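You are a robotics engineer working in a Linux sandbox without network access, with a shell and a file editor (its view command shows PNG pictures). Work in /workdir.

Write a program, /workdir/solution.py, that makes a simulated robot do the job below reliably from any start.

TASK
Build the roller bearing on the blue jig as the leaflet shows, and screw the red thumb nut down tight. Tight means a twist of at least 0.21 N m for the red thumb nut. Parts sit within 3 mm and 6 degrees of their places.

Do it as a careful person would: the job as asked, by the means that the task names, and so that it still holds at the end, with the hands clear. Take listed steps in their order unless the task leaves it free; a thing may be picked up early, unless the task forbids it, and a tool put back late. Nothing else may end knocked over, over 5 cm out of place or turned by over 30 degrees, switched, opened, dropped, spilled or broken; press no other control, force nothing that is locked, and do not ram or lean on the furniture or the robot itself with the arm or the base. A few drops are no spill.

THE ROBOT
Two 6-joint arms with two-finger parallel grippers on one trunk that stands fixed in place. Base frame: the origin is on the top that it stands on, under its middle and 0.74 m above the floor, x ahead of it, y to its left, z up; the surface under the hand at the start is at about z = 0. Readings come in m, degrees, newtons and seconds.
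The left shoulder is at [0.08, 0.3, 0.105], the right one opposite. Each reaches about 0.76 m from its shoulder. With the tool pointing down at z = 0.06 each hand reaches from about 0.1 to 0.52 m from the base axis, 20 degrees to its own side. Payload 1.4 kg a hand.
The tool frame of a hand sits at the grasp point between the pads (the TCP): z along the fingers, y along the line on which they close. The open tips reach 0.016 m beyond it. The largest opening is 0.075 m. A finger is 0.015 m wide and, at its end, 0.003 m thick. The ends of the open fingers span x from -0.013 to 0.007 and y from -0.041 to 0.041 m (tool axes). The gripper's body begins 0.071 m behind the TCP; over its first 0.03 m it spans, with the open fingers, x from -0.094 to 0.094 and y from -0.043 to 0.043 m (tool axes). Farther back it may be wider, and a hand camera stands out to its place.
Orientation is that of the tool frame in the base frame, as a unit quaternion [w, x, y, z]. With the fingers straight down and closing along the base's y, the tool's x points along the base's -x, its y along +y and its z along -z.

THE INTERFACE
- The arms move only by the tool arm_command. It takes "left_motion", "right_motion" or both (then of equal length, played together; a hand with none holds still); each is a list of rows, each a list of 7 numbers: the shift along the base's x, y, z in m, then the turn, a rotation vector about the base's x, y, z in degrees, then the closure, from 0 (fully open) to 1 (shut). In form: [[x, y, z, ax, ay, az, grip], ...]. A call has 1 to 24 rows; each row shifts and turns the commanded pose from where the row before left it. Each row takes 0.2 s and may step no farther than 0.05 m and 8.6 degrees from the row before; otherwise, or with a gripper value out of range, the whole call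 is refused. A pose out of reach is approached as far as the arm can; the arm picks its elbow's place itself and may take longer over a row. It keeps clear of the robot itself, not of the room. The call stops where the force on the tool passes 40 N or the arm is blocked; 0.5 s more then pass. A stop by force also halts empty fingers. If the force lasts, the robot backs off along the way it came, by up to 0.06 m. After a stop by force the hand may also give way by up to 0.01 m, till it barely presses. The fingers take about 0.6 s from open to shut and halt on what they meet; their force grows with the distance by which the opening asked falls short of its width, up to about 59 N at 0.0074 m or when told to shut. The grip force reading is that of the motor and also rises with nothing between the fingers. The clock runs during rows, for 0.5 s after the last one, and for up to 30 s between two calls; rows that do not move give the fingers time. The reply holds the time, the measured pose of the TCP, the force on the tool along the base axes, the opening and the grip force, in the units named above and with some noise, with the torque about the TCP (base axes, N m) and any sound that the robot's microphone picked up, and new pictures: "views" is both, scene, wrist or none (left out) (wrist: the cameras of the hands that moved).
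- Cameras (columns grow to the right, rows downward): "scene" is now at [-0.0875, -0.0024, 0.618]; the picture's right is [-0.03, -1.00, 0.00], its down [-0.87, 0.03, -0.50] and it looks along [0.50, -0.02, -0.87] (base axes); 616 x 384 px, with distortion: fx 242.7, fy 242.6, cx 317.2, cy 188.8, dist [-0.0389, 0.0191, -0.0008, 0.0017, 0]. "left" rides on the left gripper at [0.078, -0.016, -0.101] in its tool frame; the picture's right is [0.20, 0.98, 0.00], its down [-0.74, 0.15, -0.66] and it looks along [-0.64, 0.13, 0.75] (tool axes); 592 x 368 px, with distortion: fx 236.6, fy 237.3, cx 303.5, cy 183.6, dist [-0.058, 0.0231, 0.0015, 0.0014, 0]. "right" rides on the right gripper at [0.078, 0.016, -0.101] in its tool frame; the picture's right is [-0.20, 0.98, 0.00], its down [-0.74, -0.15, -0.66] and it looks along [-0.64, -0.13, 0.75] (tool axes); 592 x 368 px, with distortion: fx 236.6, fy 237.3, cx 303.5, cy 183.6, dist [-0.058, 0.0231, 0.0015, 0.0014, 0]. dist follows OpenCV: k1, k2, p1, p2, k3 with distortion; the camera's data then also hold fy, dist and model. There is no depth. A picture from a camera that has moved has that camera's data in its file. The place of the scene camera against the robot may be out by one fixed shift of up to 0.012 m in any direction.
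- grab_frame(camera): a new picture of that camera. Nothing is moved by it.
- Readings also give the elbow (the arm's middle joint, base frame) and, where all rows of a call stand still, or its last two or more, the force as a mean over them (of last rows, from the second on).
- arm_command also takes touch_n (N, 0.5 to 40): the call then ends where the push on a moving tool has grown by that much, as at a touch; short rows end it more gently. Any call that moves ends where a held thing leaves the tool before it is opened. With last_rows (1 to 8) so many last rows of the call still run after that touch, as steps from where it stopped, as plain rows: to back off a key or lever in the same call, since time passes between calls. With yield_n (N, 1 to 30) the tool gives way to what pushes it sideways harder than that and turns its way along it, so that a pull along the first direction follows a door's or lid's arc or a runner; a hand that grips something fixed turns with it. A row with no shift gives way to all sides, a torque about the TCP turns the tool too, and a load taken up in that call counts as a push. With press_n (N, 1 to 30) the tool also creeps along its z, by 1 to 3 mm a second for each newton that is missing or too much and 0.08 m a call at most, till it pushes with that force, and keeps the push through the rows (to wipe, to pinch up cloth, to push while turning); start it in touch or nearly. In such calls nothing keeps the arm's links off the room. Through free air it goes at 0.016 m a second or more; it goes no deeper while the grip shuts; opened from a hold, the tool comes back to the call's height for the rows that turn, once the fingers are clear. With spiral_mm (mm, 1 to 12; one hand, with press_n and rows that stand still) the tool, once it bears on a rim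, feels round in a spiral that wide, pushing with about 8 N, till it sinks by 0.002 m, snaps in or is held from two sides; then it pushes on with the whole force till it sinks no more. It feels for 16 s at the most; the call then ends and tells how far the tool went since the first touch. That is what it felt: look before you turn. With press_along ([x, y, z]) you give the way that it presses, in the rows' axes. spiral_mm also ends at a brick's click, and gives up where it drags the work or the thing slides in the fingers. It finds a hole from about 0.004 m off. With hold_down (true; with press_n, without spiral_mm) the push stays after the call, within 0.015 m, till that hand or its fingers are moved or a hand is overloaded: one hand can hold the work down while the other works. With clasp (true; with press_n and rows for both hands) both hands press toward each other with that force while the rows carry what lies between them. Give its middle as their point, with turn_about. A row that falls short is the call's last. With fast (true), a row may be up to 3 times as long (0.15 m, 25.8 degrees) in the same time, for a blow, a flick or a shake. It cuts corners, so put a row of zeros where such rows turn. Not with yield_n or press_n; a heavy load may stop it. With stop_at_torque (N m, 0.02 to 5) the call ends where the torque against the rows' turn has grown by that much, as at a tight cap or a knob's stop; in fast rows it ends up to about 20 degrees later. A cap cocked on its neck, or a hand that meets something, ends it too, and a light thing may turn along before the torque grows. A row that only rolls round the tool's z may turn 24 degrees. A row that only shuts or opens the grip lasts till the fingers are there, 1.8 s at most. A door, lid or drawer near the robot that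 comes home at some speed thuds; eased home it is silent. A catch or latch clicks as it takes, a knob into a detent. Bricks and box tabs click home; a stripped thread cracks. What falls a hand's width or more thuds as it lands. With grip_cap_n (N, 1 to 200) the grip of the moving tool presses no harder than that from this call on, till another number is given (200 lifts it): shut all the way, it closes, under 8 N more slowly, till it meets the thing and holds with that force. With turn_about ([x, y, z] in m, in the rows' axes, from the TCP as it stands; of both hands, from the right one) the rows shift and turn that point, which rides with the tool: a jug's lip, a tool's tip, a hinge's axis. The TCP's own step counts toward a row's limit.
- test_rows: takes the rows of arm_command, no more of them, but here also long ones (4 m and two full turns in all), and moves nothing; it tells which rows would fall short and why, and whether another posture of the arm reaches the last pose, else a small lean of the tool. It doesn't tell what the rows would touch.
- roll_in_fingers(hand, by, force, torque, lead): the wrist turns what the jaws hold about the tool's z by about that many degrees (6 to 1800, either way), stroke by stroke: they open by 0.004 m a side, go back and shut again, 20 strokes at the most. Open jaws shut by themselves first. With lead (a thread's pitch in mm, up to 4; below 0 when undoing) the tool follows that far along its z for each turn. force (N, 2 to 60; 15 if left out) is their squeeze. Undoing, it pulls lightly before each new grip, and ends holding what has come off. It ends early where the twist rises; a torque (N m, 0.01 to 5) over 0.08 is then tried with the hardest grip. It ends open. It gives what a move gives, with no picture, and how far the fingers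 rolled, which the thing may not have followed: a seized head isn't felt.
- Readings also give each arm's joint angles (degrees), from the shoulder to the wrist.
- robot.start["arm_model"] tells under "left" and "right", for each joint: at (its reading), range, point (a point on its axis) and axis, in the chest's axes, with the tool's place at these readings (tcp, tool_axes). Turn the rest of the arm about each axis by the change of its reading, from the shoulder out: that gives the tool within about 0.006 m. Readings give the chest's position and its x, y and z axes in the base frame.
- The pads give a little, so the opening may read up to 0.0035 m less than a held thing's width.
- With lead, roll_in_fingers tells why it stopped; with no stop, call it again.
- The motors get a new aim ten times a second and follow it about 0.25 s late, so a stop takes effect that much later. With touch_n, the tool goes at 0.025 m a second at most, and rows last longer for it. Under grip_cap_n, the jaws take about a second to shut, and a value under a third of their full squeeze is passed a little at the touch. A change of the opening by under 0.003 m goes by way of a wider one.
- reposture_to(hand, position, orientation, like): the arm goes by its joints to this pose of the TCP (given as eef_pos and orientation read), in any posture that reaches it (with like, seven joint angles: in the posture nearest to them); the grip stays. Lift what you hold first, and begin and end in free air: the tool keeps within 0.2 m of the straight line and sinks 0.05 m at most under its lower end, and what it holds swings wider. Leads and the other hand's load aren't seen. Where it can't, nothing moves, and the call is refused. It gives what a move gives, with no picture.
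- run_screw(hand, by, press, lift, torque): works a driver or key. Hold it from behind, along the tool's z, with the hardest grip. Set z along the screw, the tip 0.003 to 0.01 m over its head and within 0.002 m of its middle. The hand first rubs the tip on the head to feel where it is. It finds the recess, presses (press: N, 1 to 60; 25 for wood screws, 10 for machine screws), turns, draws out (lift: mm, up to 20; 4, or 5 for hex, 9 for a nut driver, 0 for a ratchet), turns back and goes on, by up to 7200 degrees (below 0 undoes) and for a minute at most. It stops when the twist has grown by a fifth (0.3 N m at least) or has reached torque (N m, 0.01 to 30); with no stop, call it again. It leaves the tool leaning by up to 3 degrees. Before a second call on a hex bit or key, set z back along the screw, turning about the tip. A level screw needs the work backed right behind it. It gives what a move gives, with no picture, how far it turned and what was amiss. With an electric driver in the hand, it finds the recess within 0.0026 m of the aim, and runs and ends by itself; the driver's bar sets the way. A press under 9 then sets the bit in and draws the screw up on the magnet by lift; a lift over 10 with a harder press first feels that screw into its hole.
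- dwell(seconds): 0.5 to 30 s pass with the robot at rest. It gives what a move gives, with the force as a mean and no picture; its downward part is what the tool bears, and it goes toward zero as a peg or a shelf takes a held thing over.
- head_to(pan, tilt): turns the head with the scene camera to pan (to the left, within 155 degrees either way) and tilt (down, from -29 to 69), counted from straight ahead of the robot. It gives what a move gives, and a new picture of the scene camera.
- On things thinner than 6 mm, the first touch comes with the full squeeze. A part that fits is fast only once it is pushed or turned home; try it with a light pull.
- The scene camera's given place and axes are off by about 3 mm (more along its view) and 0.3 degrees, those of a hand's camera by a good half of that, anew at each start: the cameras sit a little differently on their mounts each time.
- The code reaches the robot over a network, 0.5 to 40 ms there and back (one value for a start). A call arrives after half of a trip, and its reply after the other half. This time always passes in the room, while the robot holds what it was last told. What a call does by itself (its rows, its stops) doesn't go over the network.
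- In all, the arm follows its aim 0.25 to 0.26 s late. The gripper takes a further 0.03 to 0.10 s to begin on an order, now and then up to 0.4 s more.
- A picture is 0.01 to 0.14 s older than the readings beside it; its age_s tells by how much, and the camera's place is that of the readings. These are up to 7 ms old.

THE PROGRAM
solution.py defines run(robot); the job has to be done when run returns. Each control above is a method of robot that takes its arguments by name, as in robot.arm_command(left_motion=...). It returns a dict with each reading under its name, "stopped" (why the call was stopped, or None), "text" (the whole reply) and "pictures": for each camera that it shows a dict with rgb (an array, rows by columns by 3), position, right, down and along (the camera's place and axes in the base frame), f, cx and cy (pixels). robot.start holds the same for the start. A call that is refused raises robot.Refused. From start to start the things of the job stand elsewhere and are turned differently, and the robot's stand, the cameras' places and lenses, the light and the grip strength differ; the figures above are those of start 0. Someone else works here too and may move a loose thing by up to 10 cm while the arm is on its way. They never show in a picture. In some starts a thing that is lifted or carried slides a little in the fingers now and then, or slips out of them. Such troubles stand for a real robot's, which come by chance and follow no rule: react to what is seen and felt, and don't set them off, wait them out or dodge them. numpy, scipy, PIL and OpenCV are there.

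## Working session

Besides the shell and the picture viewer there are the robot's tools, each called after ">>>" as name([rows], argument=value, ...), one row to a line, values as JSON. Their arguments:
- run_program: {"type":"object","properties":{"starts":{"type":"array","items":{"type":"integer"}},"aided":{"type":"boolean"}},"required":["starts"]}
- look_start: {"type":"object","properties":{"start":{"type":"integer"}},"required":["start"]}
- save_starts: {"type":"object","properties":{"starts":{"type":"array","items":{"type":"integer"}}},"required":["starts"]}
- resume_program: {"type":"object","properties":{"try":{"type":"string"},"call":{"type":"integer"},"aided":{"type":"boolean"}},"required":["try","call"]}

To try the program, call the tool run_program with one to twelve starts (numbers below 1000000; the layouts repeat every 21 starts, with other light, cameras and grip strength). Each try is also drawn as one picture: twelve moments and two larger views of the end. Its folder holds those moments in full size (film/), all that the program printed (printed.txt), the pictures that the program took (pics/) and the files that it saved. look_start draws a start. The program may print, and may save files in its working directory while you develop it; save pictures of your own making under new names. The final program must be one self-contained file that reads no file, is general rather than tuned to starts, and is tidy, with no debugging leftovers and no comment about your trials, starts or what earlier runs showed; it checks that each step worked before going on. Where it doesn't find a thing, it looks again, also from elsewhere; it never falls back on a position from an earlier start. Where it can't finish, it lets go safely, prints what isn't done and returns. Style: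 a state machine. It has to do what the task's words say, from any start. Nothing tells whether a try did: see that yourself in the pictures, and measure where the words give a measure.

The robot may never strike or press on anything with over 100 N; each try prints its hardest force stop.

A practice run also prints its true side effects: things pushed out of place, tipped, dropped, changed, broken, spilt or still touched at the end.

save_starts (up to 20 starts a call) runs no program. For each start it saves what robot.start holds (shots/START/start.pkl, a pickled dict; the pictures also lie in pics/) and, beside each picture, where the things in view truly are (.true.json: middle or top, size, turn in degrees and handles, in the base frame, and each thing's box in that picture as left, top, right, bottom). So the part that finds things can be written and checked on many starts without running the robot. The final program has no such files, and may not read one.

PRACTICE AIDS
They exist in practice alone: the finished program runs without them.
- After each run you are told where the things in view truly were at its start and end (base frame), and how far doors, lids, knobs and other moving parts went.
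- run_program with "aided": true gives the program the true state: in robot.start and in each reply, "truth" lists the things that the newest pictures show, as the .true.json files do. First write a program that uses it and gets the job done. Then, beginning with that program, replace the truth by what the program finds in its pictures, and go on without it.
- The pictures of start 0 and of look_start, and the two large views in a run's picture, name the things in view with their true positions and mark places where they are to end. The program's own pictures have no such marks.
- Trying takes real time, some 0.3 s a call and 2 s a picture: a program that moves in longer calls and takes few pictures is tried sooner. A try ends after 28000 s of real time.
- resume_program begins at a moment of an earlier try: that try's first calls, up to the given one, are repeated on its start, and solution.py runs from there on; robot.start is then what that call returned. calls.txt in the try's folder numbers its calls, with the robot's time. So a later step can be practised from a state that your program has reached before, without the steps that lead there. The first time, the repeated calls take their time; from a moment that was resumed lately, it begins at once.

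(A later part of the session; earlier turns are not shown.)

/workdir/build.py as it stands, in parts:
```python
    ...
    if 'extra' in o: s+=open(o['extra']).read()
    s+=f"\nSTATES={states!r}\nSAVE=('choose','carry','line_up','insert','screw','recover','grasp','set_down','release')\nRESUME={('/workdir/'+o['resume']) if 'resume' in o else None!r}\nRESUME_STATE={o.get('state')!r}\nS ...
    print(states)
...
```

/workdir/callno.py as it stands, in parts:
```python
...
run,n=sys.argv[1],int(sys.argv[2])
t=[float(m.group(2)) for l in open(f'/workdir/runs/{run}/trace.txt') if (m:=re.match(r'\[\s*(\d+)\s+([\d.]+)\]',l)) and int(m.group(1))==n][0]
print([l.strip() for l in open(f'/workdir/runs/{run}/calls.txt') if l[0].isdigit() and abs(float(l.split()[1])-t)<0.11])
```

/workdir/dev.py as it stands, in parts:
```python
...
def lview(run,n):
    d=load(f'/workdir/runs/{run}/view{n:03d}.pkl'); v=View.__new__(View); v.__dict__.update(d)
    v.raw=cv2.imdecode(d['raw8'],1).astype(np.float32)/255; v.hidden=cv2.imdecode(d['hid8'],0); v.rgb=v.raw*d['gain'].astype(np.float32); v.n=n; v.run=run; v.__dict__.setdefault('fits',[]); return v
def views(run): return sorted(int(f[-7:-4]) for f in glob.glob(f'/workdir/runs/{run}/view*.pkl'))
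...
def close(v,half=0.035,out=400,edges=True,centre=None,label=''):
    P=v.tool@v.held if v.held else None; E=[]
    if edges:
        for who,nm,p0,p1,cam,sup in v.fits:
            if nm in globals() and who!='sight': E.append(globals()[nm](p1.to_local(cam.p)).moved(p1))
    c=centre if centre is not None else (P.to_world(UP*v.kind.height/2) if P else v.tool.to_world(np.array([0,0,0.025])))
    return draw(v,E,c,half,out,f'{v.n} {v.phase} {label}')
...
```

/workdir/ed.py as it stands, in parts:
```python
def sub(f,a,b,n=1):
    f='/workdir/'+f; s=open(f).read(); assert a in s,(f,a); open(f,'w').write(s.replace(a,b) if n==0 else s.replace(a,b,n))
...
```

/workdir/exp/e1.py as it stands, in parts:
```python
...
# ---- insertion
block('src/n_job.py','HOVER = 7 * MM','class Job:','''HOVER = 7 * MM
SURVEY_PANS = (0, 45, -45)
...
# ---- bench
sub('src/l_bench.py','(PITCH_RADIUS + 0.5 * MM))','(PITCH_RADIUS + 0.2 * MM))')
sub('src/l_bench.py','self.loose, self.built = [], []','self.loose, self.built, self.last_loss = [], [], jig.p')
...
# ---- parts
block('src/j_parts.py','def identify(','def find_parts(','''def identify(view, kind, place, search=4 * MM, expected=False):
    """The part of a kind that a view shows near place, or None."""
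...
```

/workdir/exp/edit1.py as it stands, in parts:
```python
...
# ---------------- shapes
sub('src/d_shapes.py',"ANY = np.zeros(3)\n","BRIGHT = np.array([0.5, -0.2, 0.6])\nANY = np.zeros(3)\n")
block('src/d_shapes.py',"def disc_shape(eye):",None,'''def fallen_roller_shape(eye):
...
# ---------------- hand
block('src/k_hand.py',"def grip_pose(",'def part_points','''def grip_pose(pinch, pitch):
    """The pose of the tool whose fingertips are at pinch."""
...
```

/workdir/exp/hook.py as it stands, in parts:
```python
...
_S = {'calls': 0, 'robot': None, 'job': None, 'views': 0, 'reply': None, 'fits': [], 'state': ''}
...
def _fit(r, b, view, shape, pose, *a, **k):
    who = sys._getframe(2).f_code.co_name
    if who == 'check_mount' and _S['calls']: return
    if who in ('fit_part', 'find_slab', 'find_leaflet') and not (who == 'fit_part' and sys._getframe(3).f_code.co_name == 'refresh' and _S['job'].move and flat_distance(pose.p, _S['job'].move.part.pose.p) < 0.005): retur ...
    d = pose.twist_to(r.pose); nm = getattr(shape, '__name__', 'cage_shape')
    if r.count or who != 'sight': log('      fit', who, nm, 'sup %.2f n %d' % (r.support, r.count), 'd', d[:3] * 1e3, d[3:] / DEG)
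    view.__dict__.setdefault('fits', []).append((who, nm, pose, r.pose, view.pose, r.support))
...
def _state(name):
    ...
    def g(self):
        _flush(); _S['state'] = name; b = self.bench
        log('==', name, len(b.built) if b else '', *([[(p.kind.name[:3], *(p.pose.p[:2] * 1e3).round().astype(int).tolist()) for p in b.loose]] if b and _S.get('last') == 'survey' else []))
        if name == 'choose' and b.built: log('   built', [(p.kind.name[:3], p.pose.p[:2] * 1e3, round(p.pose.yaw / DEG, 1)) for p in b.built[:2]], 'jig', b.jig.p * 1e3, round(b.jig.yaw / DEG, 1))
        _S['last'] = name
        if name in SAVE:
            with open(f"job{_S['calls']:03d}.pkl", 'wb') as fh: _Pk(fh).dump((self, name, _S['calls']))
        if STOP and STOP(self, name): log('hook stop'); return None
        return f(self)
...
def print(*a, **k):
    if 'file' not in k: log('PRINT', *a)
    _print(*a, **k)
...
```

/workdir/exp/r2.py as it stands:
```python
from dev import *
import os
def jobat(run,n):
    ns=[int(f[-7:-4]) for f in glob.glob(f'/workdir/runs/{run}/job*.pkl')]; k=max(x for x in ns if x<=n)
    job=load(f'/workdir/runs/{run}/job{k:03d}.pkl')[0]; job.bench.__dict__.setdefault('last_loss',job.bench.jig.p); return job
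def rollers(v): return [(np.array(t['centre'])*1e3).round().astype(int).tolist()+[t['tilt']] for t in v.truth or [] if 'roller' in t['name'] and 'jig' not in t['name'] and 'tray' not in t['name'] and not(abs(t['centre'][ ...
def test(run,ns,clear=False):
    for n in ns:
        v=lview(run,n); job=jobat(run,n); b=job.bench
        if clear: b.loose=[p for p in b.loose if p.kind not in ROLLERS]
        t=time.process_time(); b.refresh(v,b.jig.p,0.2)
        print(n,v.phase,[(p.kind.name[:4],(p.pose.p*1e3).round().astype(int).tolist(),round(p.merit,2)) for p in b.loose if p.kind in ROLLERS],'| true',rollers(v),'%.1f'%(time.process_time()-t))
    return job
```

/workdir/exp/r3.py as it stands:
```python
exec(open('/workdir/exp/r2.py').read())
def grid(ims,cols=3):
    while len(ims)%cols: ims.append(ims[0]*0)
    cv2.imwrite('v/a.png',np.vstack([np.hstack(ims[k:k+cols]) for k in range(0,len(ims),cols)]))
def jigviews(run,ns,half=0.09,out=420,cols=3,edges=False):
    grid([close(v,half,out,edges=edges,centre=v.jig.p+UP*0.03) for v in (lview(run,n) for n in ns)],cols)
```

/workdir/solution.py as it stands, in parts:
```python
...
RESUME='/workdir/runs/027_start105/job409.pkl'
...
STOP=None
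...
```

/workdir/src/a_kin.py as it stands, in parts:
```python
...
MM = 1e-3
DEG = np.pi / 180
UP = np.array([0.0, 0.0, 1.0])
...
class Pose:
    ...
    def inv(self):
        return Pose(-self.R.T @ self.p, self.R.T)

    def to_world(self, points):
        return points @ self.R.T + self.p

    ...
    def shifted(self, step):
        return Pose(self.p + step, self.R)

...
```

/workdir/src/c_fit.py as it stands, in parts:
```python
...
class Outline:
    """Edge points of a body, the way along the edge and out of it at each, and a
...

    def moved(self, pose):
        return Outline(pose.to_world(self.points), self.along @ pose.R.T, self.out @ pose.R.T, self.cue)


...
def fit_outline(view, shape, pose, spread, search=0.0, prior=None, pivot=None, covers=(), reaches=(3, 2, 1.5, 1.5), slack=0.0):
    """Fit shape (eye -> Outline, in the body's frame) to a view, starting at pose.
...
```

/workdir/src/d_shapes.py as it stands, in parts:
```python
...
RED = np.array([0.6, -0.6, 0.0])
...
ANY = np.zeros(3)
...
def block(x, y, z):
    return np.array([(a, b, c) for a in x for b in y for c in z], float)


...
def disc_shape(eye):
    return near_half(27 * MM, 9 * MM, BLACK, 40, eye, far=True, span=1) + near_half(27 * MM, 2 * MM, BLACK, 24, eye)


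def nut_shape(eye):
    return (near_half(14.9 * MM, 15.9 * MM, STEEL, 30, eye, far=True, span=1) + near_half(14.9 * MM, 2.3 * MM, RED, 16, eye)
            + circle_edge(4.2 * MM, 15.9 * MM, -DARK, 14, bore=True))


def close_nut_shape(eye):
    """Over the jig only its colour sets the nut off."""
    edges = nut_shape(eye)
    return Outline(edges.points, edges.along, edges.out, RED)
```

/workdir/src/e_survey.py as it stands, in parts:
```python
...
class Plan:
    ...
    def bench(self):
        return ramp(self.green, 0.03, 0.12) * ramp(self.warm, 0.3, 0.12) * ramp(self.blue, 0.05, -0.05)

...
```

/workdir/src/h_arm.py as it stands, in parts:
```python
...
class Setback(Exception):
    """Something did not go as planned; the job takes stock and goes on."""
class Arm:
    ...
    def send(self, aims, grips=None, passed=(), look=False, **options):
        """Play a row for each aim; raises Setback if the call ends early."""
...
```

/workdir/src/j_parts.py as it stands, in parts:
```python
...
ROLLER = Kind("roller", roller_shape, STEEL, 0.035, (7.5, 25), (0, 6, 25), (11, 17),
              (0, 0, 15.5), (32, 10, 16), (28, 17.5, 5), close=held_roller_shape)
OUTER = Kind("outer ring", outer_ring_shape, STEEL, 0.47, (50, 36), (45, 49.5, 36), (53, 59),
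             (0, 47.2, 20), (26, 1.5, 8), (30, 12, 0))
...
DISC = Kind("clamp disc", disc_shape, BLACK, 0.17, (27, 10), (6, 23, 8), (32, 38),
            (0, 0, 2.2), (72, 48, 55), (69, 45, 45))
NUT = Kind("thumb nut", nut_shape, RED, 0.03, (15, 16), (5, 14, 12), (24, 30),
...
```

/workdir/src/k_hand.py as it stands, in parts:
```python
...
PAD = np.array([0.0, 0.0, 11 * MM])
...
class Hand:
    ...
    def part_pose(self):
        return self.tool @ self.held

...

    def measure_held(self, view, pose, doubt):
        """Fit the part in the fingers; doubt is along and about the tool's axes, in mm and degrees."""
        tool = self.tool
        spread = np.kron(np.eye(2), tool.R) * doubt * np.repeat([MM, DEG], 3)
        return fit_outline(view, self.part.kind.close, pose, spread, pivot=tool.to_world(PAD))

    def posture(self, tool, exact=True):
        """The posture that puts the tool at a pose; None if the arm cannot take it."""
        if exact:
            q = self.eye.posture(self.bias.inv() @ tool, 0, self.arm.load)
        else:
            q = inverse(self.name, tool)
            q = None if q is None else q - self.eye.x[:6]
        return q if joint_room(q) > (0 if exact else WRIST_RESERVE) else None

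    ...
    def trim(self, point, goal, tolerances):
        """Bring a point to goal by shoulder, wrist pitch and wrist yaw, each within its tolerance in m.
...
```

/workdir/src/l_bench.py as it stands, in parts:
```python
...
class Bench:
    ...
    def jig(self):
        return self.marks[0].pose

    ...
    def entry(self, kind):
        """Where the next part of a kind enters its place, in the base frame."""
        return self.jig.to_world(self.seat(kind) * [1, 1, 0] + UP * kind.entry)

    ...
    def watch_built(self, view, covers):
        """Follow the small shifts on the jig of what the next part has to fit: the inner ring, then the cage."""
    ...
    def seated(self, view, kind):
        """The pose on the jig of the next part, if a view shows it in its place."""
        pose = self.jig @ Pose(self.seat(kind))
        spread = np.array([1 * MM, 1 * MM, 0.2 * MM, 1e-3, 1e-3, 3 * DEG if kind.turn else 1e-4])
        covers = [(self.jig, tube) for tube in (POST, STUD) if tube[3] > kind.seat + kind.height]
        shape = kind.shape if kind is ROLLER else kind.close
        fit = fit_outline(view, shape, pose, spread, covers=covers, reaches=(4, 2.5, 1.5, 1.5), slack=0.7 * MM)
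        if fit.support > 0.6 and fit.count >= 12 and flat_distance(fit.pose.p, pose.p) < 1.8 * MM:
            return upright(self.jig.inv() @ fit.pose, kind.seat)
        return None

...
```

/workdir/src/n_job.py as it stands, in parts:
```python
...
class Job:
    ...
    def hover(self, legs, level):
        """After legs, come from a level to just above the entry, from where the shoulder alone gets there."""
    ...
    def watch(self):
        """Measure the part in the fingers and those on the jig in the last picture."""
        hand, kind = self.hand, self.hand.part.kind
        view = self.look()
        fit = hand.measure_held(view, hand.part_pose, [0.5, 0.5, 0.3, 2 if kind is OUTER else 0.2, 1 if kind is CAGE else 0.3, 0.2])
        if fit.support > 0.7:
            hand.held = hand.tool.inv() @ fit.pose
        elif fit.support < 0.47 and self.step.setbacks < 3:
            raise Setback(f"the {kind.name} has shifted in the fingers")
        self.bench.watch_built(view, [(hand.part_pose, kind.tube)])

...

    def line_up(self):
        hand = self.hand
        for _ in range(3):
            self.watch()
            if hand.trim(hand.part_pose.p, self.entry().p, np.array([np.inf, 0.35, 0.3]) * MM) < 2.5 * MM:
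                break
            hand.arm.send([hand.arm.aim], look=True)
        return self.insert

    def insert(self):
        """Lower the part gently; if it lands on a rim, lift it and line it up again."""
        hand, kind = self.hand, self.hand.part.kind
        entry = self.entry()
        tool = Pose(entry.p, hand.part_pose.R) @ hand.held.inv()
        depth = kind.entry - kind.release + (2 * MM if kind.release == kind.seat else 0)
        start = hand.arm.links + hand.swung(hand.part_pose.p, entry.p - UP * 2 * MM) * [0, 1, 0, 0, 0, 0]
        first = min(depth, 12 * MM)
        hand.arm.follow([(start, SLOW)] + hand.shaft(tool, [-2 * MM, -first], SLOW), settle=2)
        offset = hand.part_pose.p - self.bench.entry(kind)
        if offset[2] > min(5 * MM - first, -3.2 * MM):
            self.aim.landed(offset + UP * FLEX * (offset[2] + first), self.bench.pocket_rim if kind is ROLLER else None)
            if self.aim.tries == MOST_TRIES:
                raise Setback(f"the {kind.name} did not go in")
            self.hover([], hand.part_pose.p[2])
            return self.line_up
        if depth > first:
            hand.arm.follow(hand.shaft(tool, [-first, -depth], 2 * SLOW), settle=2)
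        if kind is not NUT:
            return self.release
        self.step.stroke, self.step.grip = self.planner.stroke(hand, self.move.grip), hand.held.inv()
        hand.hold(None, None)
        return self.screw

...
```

```bash
cd /workdir; cat > exp/e3.py <<'E'
from ed import *
block('src/k_hand.py','    def measure_held(','    def posture(','''    def measure_held(self, view):
        """Measure the part in the fingers anew, and tell whether it was made out.

        A ring may have slid down between the pads; a roller is too small to tell that from a shift.
        """
        tool, kind, fits = self.tool, self.part.kind, []
        small = kind is ROLLER
        for slide in (0,) if small else (0, 3, 6, 9):
            doubt = np.array([1 if slide else 0.5, 0.5, 0.3 if small else 1,
                              2 if kind is OUTER else 0.2, 3 if slide else 0.3 if small else 1, 0.2]) * np.repeat([MM, DEG], 3)
            fit = fit_outline(view, kind.close, self.part_pose.shifted(-UP * slide * MM), np.kron(np.eye(2), tool.R) * doubt,
                              pivot=tool.to_world(PAD))
            fits.append((fit.support - 0.1 * (slide > 0), fit.pose))
        support, pose = max(fits, key=lambda fit: fit[0])
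        if support > (0.7 if small else 0.55):
            self.held = tool.inv() @ pose
        return support > 0.47

''')
block('src/n_job.py','        fit = hand.measure_held(view, hand.part_pose,','        self.bench.watch_built(view, [(hand','''        if not hand.measure_held(view) and self.step.setbacks < 4:
            raise Setback(f"the {kind.name} has shifted in the fingers")
''')
block('src/n_job.py','    def line_up(self):','    def insert(self):','''    def line_up(self):
        """Bring the part, as the camera shows it, level and straight above its entry."""
        hand = self.hand
        for _ in range(3):
            self.watch()
            pose, goal = hand.part_pose, self.entry().p
            if pose.R[2, 2] < np.cos(3 * DEG) or pose.p[2] < goal[2] + 2 * MM:
                self.hover([], pose.p[2])
            elif hand.trim(pose.p, goal, np.array([np.inf, 0.35, 0.3]) * MM) > 2.5 * MM:
                hand.arm.send([hand.arm.aim], look=True)
            else:
                break
        return self.insert

''')
sub('src/l_bench.py','if fit.support > 0.6 and fit.count >= 12','if fit.support > 0.7 and fit.count >= 12')
sub('src/d_shapes.py','def nut_shape(eye):','''def close_disc_shape(eye):
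    """Over the jig anything may lie behind the disc."""
    return disc_shape(eye).cued(ANY)


def nut_shape(eye):''')
sub('src/d_shapes.py','''    edges = nut_shape(eye)
    return Outline(edges.points, edges.along, edges.out, RED)''','''    return nut_shape(eye).cued(RED)''')
sub('src/c_fit.py','''    def moved(self, pose):''','''    def cued(self, cue):
        return Outline(self.points, self.along, self.out, cue)

    def moved(self, pose):''')
sub('src/j_parts.py','(72, 48, 55), (69, 45, 45))','(72, 48, 55), (69, 45, 45), close=close_disc_shape)')
sub('exp/hook.py',"        if STOP and STOP(self, name):","        if STOP and STOP(self, name) or not RESUME and _S['reply']['time_s'] > 1350:")
sub('exp/hook.py',"getattr(shape, '__name__', 'cage_shape')","getattr(shape, '__name__', 'filled_cage')")
E
python3 -c "exec(open('exp/e3.py').read())"; python3 build.py
```

```text
['begin', 'survey', 'search', 'choose', 'approach', 'grasp', 'set_down', 'carry', 'line_up', 'insert', 'screw', 'regrip', 'release', 'inspect', 'press', 'recover', 'finish', 'give_up']
2449 lines
```

>>> run_program(starts=[107,108], aided=true)

```text
start 107: the program ran to its end; ended at 1077 s after 463 calls; force stops 1, the hardest at 40 N; side effects: none; picture: runs/030_start107/film.png
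truly, at the start (base frame, m): bearing roller middle [0.459, -0.132, 0.013], turned -45.0 degrees; bearing roller middle [0.151, -0.349, 0.013], turned -13.0 degrees; bearing roller middle [0.53, -0.526, 0.013], turned 161.0 degrees; bearing roller middle [0.11, -0.182, 0.013], turned -136.0 degrees; bearing roller middle [0.347, -0.599, 0.013], turned 31.0 degrees; bearing roller middle [0.211, -0.536, 0.013], turned -65.0 degrees; bearing roller middle [0.459, -0.299, 0.013], turned -171.0 degrees; bearing roller middle [0.202, -0.377, 0.013], turned -124.0 degrees; bearing roller middle [0.401, -0.508, 0.013], turned 14.0 degrees; bearing roller middle [0.472, -0.067, 0.013], turned -57.0 degrees; bearing roller middle [0.21, -0.207, 0.013], turned 124.0 degrees; bearing roller middle [0.38, -0.589, 0.013], turned 91.0 degrees; ribbed inner ring middle [0.183, 0.17, 0.016], turned -85.0 degrees; brass cage middle [0.172, -0.04, 0.013], turned -47.0 degrees; wide outer ring middle [0.382, 0.097, 0.018], turned 98.0 degrees; thin angle ring middle [0.385, -0.046, 0.007], turned -66.0 degrees
truly, at the end (base frame, m): bearing roller middle [0.288, -0.199, 0.03], turned -152.0 degrees; bearing roller middle [0.302, -0.212, 0.03], turned -12.0 degrees; bearing roller middle [0.283, -0.181, 0.03], turned 161.0 degrees; bearing roller middle [0.288, -0.163, 0.03], turned 133.0 degrees; bearing roller middle [0.32, -0.217, 0.03], turned -15.0 degrees; bearing roller middle [0.338, -0.149, 0.03], turned -161.0 degrees; bearing roller middle [0.32, -0.144, 0.03], turned 169.0 degrees; bearing roller middle [0.301, -0.149, 0.03], turned -61.0 degrees; brass cage middle [0.32, -0.181, 0.025], turned -90.0 degrees; wide outer ring middle [0.32, -0.181, 0.03], turned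 151.0 degrees; thin angle ring middle [0.32, -0.18, 0.05], turned -82.0 degrees; clamp disc middle [0.319, -0.18, 0.062], turned -174.0 degrees; red thumb nut middle [0.32, -0.18, 0.075], turned 143.0 degrees; roller rack middle [0.3, -0.4, 0.006], turned -90.0 degrees
Setback: the inner ring has shifted in the fingers
Setback: the right arm stopped: stopped in row 1 (right hand): the force on the tool passed its limit at 40 N (the readings are from after the stop); the commanded pose is now the measured one
Setback: the inner ring has shifted in the fingers
Setback: the inner ring has shifted in the fingers
Setback: the fingers did not get down beside the outer ring
Setback: the outer ring has shifted in the fingers
Setback: the outer ring has shifted in the fingers
Setback: the outer ring has shifted in the fingers
The bearing is built and the thumb nut is tight.
calls 463 built 18

start 108: the program ran to its end; ended at 997 s after 383 calls; force stops 0; side effects: none; picture: runs/030_start108/film.png
truly, at the start (base frame, m): bearing roller middle [0.143, 0.238, 0.013], turned -41.0 degrees; bearing roller middle [0.423, -0.119, 0.013], turned 56.0 degrees; bearing roller middle [0.401, -0.163, 0.013], turned -143.0 degrees; bearing roller middle [0.141, 0.152, 0.013], turned 156.0 degrees; bearing roller middle [0.214, 0.091, 0.013], turned 160.0 degrees; bearing roller middle [0.364, -0.035, 0.013], turned 67.0 degrees; bearing roller middle [0.311, 0.199, 0.013], turned -110.0 degrees; bearing roller middle [0.086, -0.18, 0.013], turned -119.0 degrees; bearing roller middle [0.297, -0.288, 0.013], turned -60.0 degrees; bearing roller middle [0.144, -0.034, 0.013], turned -49.0 degrees; bearing roller middle [0.489, -0.243, 0.013], turned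 -142.0 degrees; bearing roller middle [0.123, -0.164, 0.013], turned -138.0 degrees; ribbed inner ring middle [0.449, 0.027, 0.016], turned 43.0 degrees; brass cage middle [0.238, 0.233, 0.013], turned 2.0 degrees; wide outer ring middle [0.309, 0.375, 0.018], turned -40.0 degrees; clamp disc middle [0.383, 0.23, 0.005], turned 159.0 degrees
truly, at the end (base frame, m): bearing roller middle [0.289, 0.089, 0.03], turned -134.0 degrees; bearing roller middle [0.301, 0.102, 0.03], turned -34.0 degrees; bearing roller middle [0.338, 0.038, 0.03], turned 157.0 degrees; bearing roller middle [0.357, 0.07, 0.03], turned -160.0 degrees; bearing roller middle [0.282, 0.071, 0.03], turned 71.0 degrees; bearing roller middle [0.352, 0.089, 0.03], turned -158.0 degrees; bearing roller middle [0.32, 0.108, 0.03], turned -36.0 degrees; bearing roller middle [0.086, -0.18, 0.013], turned -119.0 degrees; bearing roller middle [0.338, 0.102, 0.03], turned 103.0 degrees; bearing roller middle [0.319, 0.034, 0.03], turned -50.0 degrees; bearing roller middle [0.301, 0.039, 0.03], turned -66.0 degrees; bearing roller middle [0.287, 0.053, 0.03], turned 84.0 degrees; ribbed inner ring middle [0.32, 0.07, 0.028], turned -63.0 degrees; brass cage middle [0.32, 0.071, 0.025], turned 0.0 degrees; wide outer ring middle [0.309, 0.375, 0.018], turned -40.0 degrees; thin angle ring middle [0.153, 0.398, 0.007], turned 179.0 degrees
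Setback: the left arm stopped: left hand out of reach, approached as far as the arm can
Setback: the left arm stopped: left hand out of reach, approached as far as the arm can
Setback: the left arm stopped: left hand out of reach, approached as far as the arm can
Setback: the left arm stopped: left hand out of reach, approached as far as the arm can
Setback: the left arm stopped: left hand out of reach, approached as far as the arm can
Setback: the left arm stopped: left hand out of reach, approached as far as the arm can
Setback: the left arm stopped: left hand out of reach, approached as far as the arm can
Setback: the left arm stopped: left hand out of reach, approached as far as the arm can
Setback: the left arm stopped: left hand out of reach, approached as far as the arm can
Setback: the left arm stopped: left hand out of reach, approached as far as the arm can
Setback: the left arm stopped: left hand out of reach, approached as far as the arm can
Setback: the left arm stopped: left hand out of reach, approached as far as the arm can
Setback: the left arm stopped: left hand out of reach, approached as far as the arm can
Setback: the left arm stopped: left hand out of reach, approached as far as the arm can
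Not done: roller, outer ring, angle ring, clamp disc, thumb nut
calls 383 built 13
```

View /workdir/runs/030_start107/film.png

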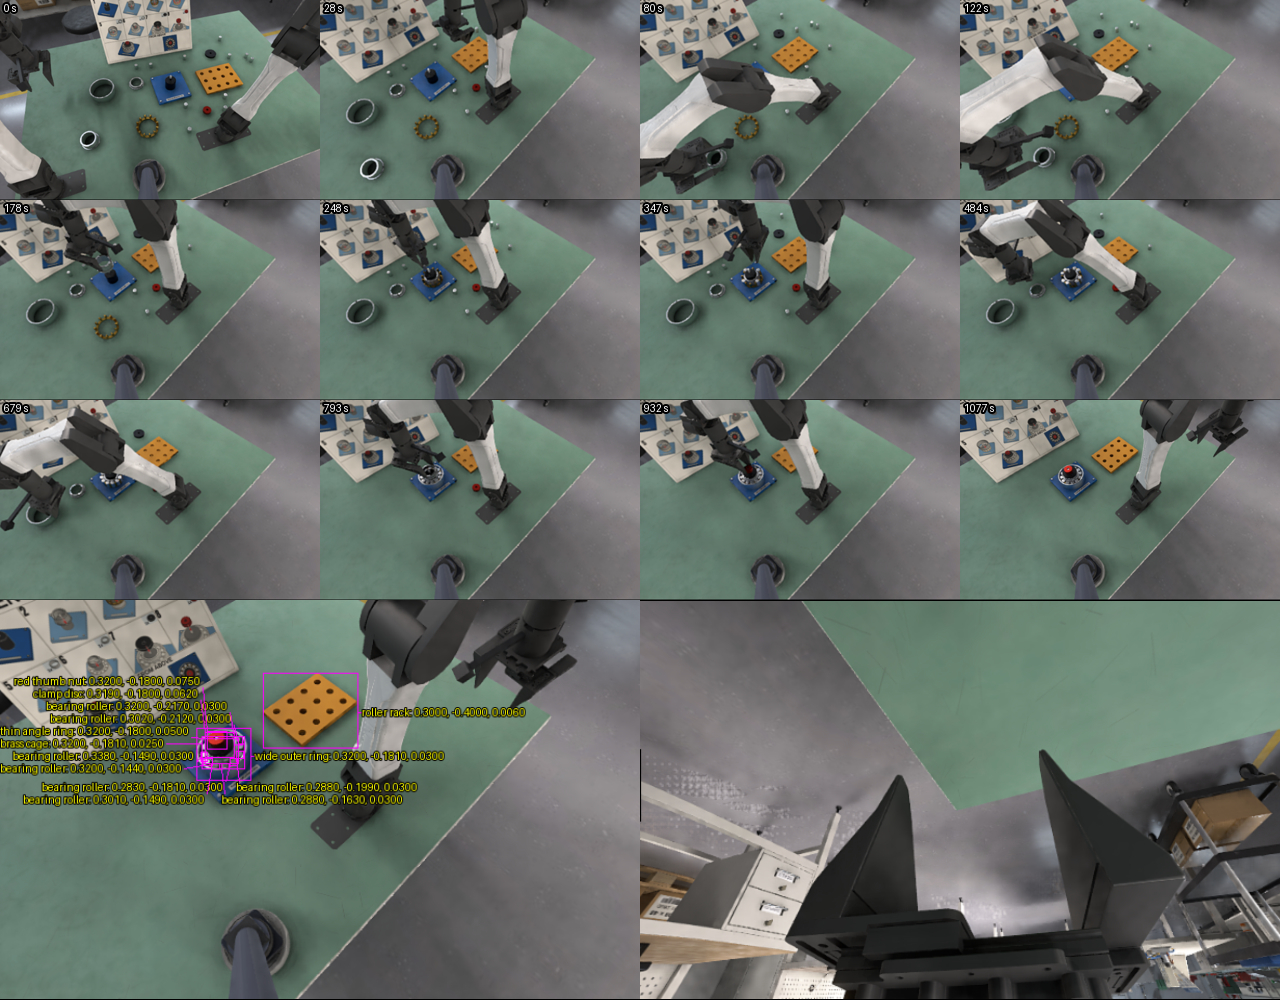

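```bash
cd /workdir; cat > sum.py <<'E'
"""python3 sum.py RUN... : one line per built part"""
import re,sys
for run in sys.argv[1:]:
    out=[];last=None
    for l in open(f'/workdir/runs/{run}/trace.txt'):
        m=re.match(r'\[\s*(\d+)\s+([\d.]+)\] (.*)',l)
        if not m: continue
        n,t,s=m.groups(); w=s.split()
        if w[0]=='==':
            k=w[2] if len(w)>2 else ''
            if k!=last: out.append(f'\n{k:>2} [{n} {float(t):.0f}s]'); last=k
            c={'choose':'','approach':'a','grasp':'g','carry':'c','line_up':'','insert':'i','release':'r','inspect':'','screw':'s','regrip':''}.get(w[1],f' {w[1]}@{n} ')
            out.append(c)
        elif w[0]=='move' and w[1]!='None': out.append(' '+w[1][2].upper()+('f' if 'fallen' in s else '')+':')
        elif w[0]=='PRINT': out.append(f' !{s[6:].replace("Setback: the ","")[:45]}@{n} ')
        elif w[:2]==['fit','seated']: out.append('('+w[4]+')')
    print(run,''.join(out))
E
python3 sum.py 030_start107 030_start108 | cut -c1-420
```

```text
030_start107 
   [0 0s] begin@0 
 0 [0 0s] survey@0  R:a R:agc !inner ring has shifted in the fingers@28  recover@28  set_down@28  R:ag !right arm stopped: stopped in row 1 (right ha@42  recover@42  R:agc !inner ring has shifted in the fingers@48  recover@48  set_down@48  R:agc !inner ring has shifted in the fingers@55  recover@55  set_down@55  R:agcir(0.85)
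 1 [72 195s] R:agcir(0.93)
 2 [93 232s] R:agcir(0.95)
 3 [103 256s] R:agcir(1.00) press@119 
 4 [122 299s] R:agcir(0.85)
 5 [132 321s] R:agcir(1.00)
 6 [143 347s] R:agcir(1.00)
 7 [160 379s] R:agcir(1.00)
 8 [171 406s] R:agcir(0.57) press@184 
 9 [187 448s] R:agcir(1.00)
10 [201 473s] R:agcir(0.83)
11 [218 507s] R:ag set_down@222  R:agcir(1.00)
12 [238 558s] R:agciiiir(0.96)
13 [266 612s] R:ag set_down@272  R:agcir(1.00)
14 [290 664s] R:ag !fingers did not get down beside the outer rin@292  recover@292  R:agc !outer ring has shifted in the fingers@300  recover@300  set_down@300  R:agc !outer ring has shifted in the fingers@307  recover@307  set_down@307  R:agc !outer ring has shifted in the fingers@315  recover@315  set_down@315  R:agciiir(0.96)
15 [341 773s] R:agcir(0.85)
16 [360 805s] R:agcir(0.98)
17 [373 831s] R:agcissssssssssr(0.57) press@456 
18 [462 1073s] finish@462  !The bearing is built and the thumb nut is tig@463 
030_start108 
   [0 0s] begin@0 
 0 [0 0s] survey@0  L:agcir(0.94)
 1 [27 94s] L:agcir(0.94)
 2 [34 116s] L:agcir(1.00)
 3 [50 144s] L:agcir(0.83)
 4 [65 173s] L:agcir(0.58) press@78 
 5 [81 213s] L:agcir(1.00)
 6 [101 247s] L:agcir(1.00)
 7 [128 292s] L:agcir(1.00)
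 8 [160 342s] L:ag !left arm stopped: left hand out of reach, app@162  recover@162  L:a !left arm stopped: left hand out of reach, app@165  recover@165  L:ag !left arm stopped: left hand out of reach, app@169  recover@169  R:agcir(0.96)
 9 [198 447s] R:agcir(1.00)
10 [208 471s] R:ag set_down@211  R:ag set_down@223  R:ag set_down@230  L:agcir(0.92)
11 [255 583s] L:agcir(1.00)
12 [278 622s] L:agcir(1.00)
13 [291 649s] L:ag !left arm stopped: left hand out of reach, app@293  recover@293  L:ag !left arm stopped: left hand out of reach, app@297  recover@297  search@299  survey@299  L:ag !left arm stopped: left hand out of reach, app@307  recover@307  L:ag !left arm stopped: left hand out of reach, app@311  recover@311  !left arm stopped: left hand out of reach, app@313  recover@313  !left arm stopped: left hand out of r
```

```bash
cd /workdir; sed -n '/\[ 14 /,/\[ 43 /p' runs/030_start107/trace.txt | grep -v "fit sight\|look bias" | cut -c1-165; python3 -c "
exec(open('exp/r3.py').read())
run='030_start107'
ims=[]
for n in [n for n in views(run) if 14<=n<=48]:
    v=lview(run,n); t=[t for t in v.truth if 'inner' in t['name']]; P=v.tool@v.held if v.held else None
    print(n,v.phase,[(x['centre'],x['tilt']) for x in t],P and (P.to_world(UP*v.kind.height/2)),P and P.R[:,2]/DEG,v.jig.p)
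    v.fits=v.fits[:1+[f[0] for f in v.fits].index('measure_held')] if 'measure_held' in [f[0] for f in v.fits] else v.fits
    ims.append(close(v,0.06,320,centre=(v.tool@v.held).p+UP*0.015 if v.held else v.tool.to_world(np.array([0,0,0.07 if v.phase=='approach' else 0.01]))))
grid(ims[:12],4)
"
```

```text
[ 14   46.8]     arm_command right 9 p [287.9 -52.8  91.5] w 74.8 F [-0.9, -1.4, -1.1] T -0.01 3.9s
[ 14   46.8]       miss [ 0.13  0.13  0.46  0.08  0.09 -0.33] mm [-2.74 -1.15 -2.67]
[ 14   46.8] == choose 0 [('cla', 463, -432), ('inn', 193, 172), ('cag', 184, -39), ('ang', 396, -44), ('out', 392, 99), ('thu', 182, -281), ('rol', 215, -378), ('ro
[ 14   46.8]    move ('right', 'inner ring', array([192.96, 172.3 ,   0.  ]), 'pitch 0', 'cost 0.55', 'q', array([  78.11,   47.04,  -42.42,   86.02,    1.04, -114.9
[ 14   46.8] == approach 0
[ 15   66.0]     arm_command right 24 p [238.1  66.6  96. ] w 74.8 F [-2.0, -4.1, -1.1] T -0.03 15.0s
[ 16   68.7]     arm_command right 11 p [193.5 160.9  82.7] w 74.8 F [-0.5, -0.5, -0.7] T 0.02 5.6s
[ 16   68.7]       miss [-0.1   0.62 -0.95  0.61  0.12  0.4 ] mm [ 0.67  0.04 -0.86]
[ 16   68.7] == choose 0
[ 16   68.7]    move ('right', 'inner ring', array([162.25,  99.24,   0.  ]), 'pitch 0', 'cost 0.00', 'q', array([ 74.74,  44.51, -38.12,  85.74,   1.16,   1.65]), '
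[ 16   68.7] == approach 0
[ 17   74.1]     arm_command right 18 p [161.9  89.6  83.3] w 74.8 F [-0.1, 1.5, 0.8] T 0.0 6.0s
[ 17   74.1]       miss [ 0.1   0.66 -0.13 -0.01  0.04 -0.65] mm [-0.26  0.33 -3.98]
[ 17   74.1] == grasp 0
[ 18   77.4]     arm_command right 10 p [160.3  87.7  25.4] w 74.8 F [-0.5, -0.1, 0.3] T 0.04 2.8s
[ 18   77.4]       miss [ 0.    0.13 -0.04  0.05  0.04  0.01] mm [-0.17 -0.17 -0.68]
[ 18   77.4]       swung [-0.16 -0.02 -0.1 ] part-goal [-0.37 -0.24 -1.07] q [ 74.76  45.51 -25.49  73.5    1.3    1.74]
[ 19   78.6]     arm_command right 3 p [159.7  87.5  26. ] w 74.8 F [0.0, -1.3, -0.9] T 0.0 1.1s
[ 20   79.7]     arm_command right 3 p [160.1  87.8  25.8] w 74.8 F [0.6, 1.2, 0.1] T -0.03 1.1s
[ 21   80.8]     arm_command right 3 p [160.   87.6  25.9] w 74.8 F [-1.0, -0.8, -0.9] T -0.02 1.6s
[ 22   82.0]     arm_command right 3 p [160.4  88.   25.7] w 74.8 F [0.0, 1.3, 1.3] T 0.01 1.3s
[ 23   83.1]     arm_command right 3 p [160.4  87.8  25.8] w 74.8 F [-0.3, -1.1, -0.6] T 0.02 1.1s
[ 24   84.3]     arm_command right 3 p [160.4  87.7  26. ] w 74.8 F [-0.5, -0.4, -0.6] T -0.01 1.2s
[ 25   85.4]     arm_command right 3 p [160.2  87.4  26.1] w 74.8 F [-0.8, -2.3, -1.5] T 0.02 1.1s
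[ 26   86.5]     arm_command right 3 p [160.7  87.6  26.8] w 74.8 F [-1.1, -1.4, -0.3] T 0.0 1.6s
[ 26   86.5]       trim miss [0.15 0.21 0.1 ]
[ 27   88.0]     arm_command right 1 p [162.   89.4  29.3] w 57.0 F [-0.4, -0.8, 0.2] T 0.0 3.0s
[ 27   88.0]       fit grasp inner_ring_shape sup 0.14 n 12 d [-0.1  0.3 -0. ] [-0.02 -0.01  0.  ]
[ 27   88.0]       held [ 2.2   0.02 30.34] [ -0.38  -0.04 -57.29] vs plan [2.01 0.   2.34]
[ 27   88.0] == carry 0
[ 28   92.2]     arm_command right 17 p [ 327.6 -185.7  125.5] w 57.0 F [0.4, -0.1, -2.7] T -0.02 6.2s
[ 28   92.2]       miss [-0.35  0.92 -0.68  0.51 -0.48  0.01] mm [ 2.16 -2.48 -1.5 ]
[ 28   92.2]       fit measure_held inner_ring_shape sup 0.10 n 9 d [ 0.16 -0.37 -0.08] [-0.06  0.12  0.  ]
[ 28   92.2]       fit measure_held inner_ring_shape sup 0.12 n 11 d [-0.42 -0.75  0.14] [-1.59  2.8  -0.04]
[ 28   92.2]       fit measure_held inner_ring_shape sup 0.05 n 5 d [1.25 1.06 1.27] [ 0.42 -0.74  0.01]
[ 28   92.2]       fit measure_held inner_ring_shape sup 0.08 n 8 d [ 0.85  0.94 -0.42] [ 0.6  -1.09  0.02]
[ 28   92.2] PRINT Setback: the inner ring has shifted in the fingers
[ 28   92.2] == recover 0
[ 28   92.2] == set_down 0
[ 29   96.0]     arm_command right 14 p [142.6  67.   87.9] w 57.0 F [0.3, -2.3, -3.0] T 0.0 5.9s
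[ 29   96.0]       miss [ 0.34  0.4  -0.21  0.67  0.64 -0.14] mm [-4.35 -1.08 -1.05]
[ 30  100.4]     arm_command right 10 p [148.1  62.7  28.9] w 57.0 F [0.0, 1.2, -0.3] T -0.01 4.9s
[ 30  100.4]       miss [ 0.    0.09 -0.51  0.82  0.    0.01] mm [-0.26 -0.98  1.96]
[ 31  102.6]     arm_command right 7 p [148.2  63.1  77.5] w 69.3 F [0.4, 0.7, 0.0] T -0.04 3.1s
[ 31  102.6]       miss [ 0.03  0.64  0.22 -0.3   0.02 -0.06] mm [-0.19  0.08 -4.99]
[ 31  102.6] == choose 0
[ 31  102.6]    move ('right', 'inner ring', array([149.92,  73.73,   0.  ]), 'pitch 0', 'cost 0.00', 'q', array([ 75.63,  36.15, -23.98,  79.95,   1.17,   2.63]), '
[ 31  102.6] == approach 0
[ 32  104.2]     arm_command right 4 p [148.9  64.4  83.6] w 75.2 F [0.4, 1.2, 0.9] T 0.01 2.9s
[ 32  104.2]       miss [-0.03  0.57 -0.07  0.04 -0.04 -0.03] mm [ 0.32 -0.15 -3.26]
[ 32  104.2] == grasp 0
[ 33  108.1]     arm_command right 9 p [148.   63.1  28.2] w 75.2 F [0.3, -1.3, -1.1] T -0.01 3.3s
[ 33  108.1]       miss [-0.06  0.42 -0.91  0.68 -0.05 -0.05] mm [0.81 0.99 1.13]
[ 33  108.1]       swung [0.14 0.18 0.19] part-goal [0.8  0.83 0.78] q [ 75.53  38.33 -13.91  68.97   1.17   2.78]
[ 34  109.3]     arm_command right 3 p [147.8  62.8  28.4] w 75.2 F [0.1, -3.2, -1.0] T -0.01 1.7s
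[ 35  110.4]     arm_command right 3 p [148.   62.4  26.8] w 75.2 F [-0.2, -1.5, 0.5] T -0.02 1.1s
[ 36  111.6]     arm_command right 3 p [147.6  62.4  27. ] w 75.2 F [0.4, -0.6, 0.4] T 0.01 1.0s
[ 37  112.7]     arm_command right 3 p [147.5  62.4  27. ] w 75.2 F [-1.0, 0.0, 0.2] T 0.02 1.1s
[ 38  113.8]     arm_command right 3 p [147.7  62.6  27. ] w 75.2 F [-0.6, 0.3, 0.7] T 0.02 1.2s
[ 39  115.0]     arm_command right 3 p [147.8  62.5  27.1] w 75.2 F [0.2, 0.8, -0.8] T -0.02 1.8s
[ 40  116.1]     arm_command right 3 p [148.   62.3  27.2] w 75.2 F [-0.2, -0.1, -0.6] T -0.01 1.1s
[ 41  117.3]     arm_command right 3 p [148.3  62.5  27.1] w 75.2 F [0.6, 0.6, -0.2] T -0.02 1.3s
[ 41  117.3]       trim miss [ 0.17 -0.15 -0.19]
[ 42  118.1]     arm_command right 1 p [147.2  64.4  29.1] w 57.0 F [-0.9, -0.1, 0.4] T 0.0 STOP stopped in row 1 (right hand): the force on the tool passed its limi
[ 42  118.1] PRINT Setback: the right arm stopped: stopped in row 1 (right hand): the force on the tool passed its limit at 40 N (the readings are from after the sto
[ 42  118.1] == recover 0
[ 43  118.9]     reposture_to right 0 p [147.   64.9  29. ] w 57.0 F [-0.8, 0.0, 0.4] T -0.02 1.4s
14 survey [([0.183, 0.17, 0.016], 0)] None None [ 0.3325 -0.1796  0.    ]
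16 approach [([0.155, 0.098, 0.016], 0)] None None [ 0.3322 -0.1787  0.    ]
17 approach [([0.155, 0.098, 0.016], 0)] None None [ 0.3322 -0.1787  0.    ]
27 grasp [([0.155, 0.1, 0.017], 2)] None None [ 0.3322 -0.1787  0.    ]
28 carry [([0.327, -0.183, 0.119], 2)] [ 0.338  -0.1835  0.1108] [-0.5688  0.5786 57.29  ] [ 0.3319 -0.1789  0.    ]
29 set_down [([0.134, 0.079, 0.075], 1)] [0.1454 0.0775 0.0739] [ 0.6008 -0.463  57.2908] [ 0.3319 -0.1789  0.    ]
32 approach [([0.141, 0.073, 0.016], 0)] None None [ 0.3319 -0.1789  0.    ]
44 recover [([0.141, 0.075, 0.016], 0)] None None [ 0.3319 -0.1789  0.    ]
45 approach [([0.141, 0.075, 0.016], 0)] None None [ 0.3319 -0.1789  0.    ]
47 grasp [([0.141, 0.075, 0.016], 0)] None None [ 0.3319 -0.1789  0.    ]
48 carry [([0.323, -0.18, 0.111], 1)] [ 0.3339 -0.1803  0.1058] [-0.5516  0.4544 57.2913] [ 0.3316 -0.1791  0.    ]
```

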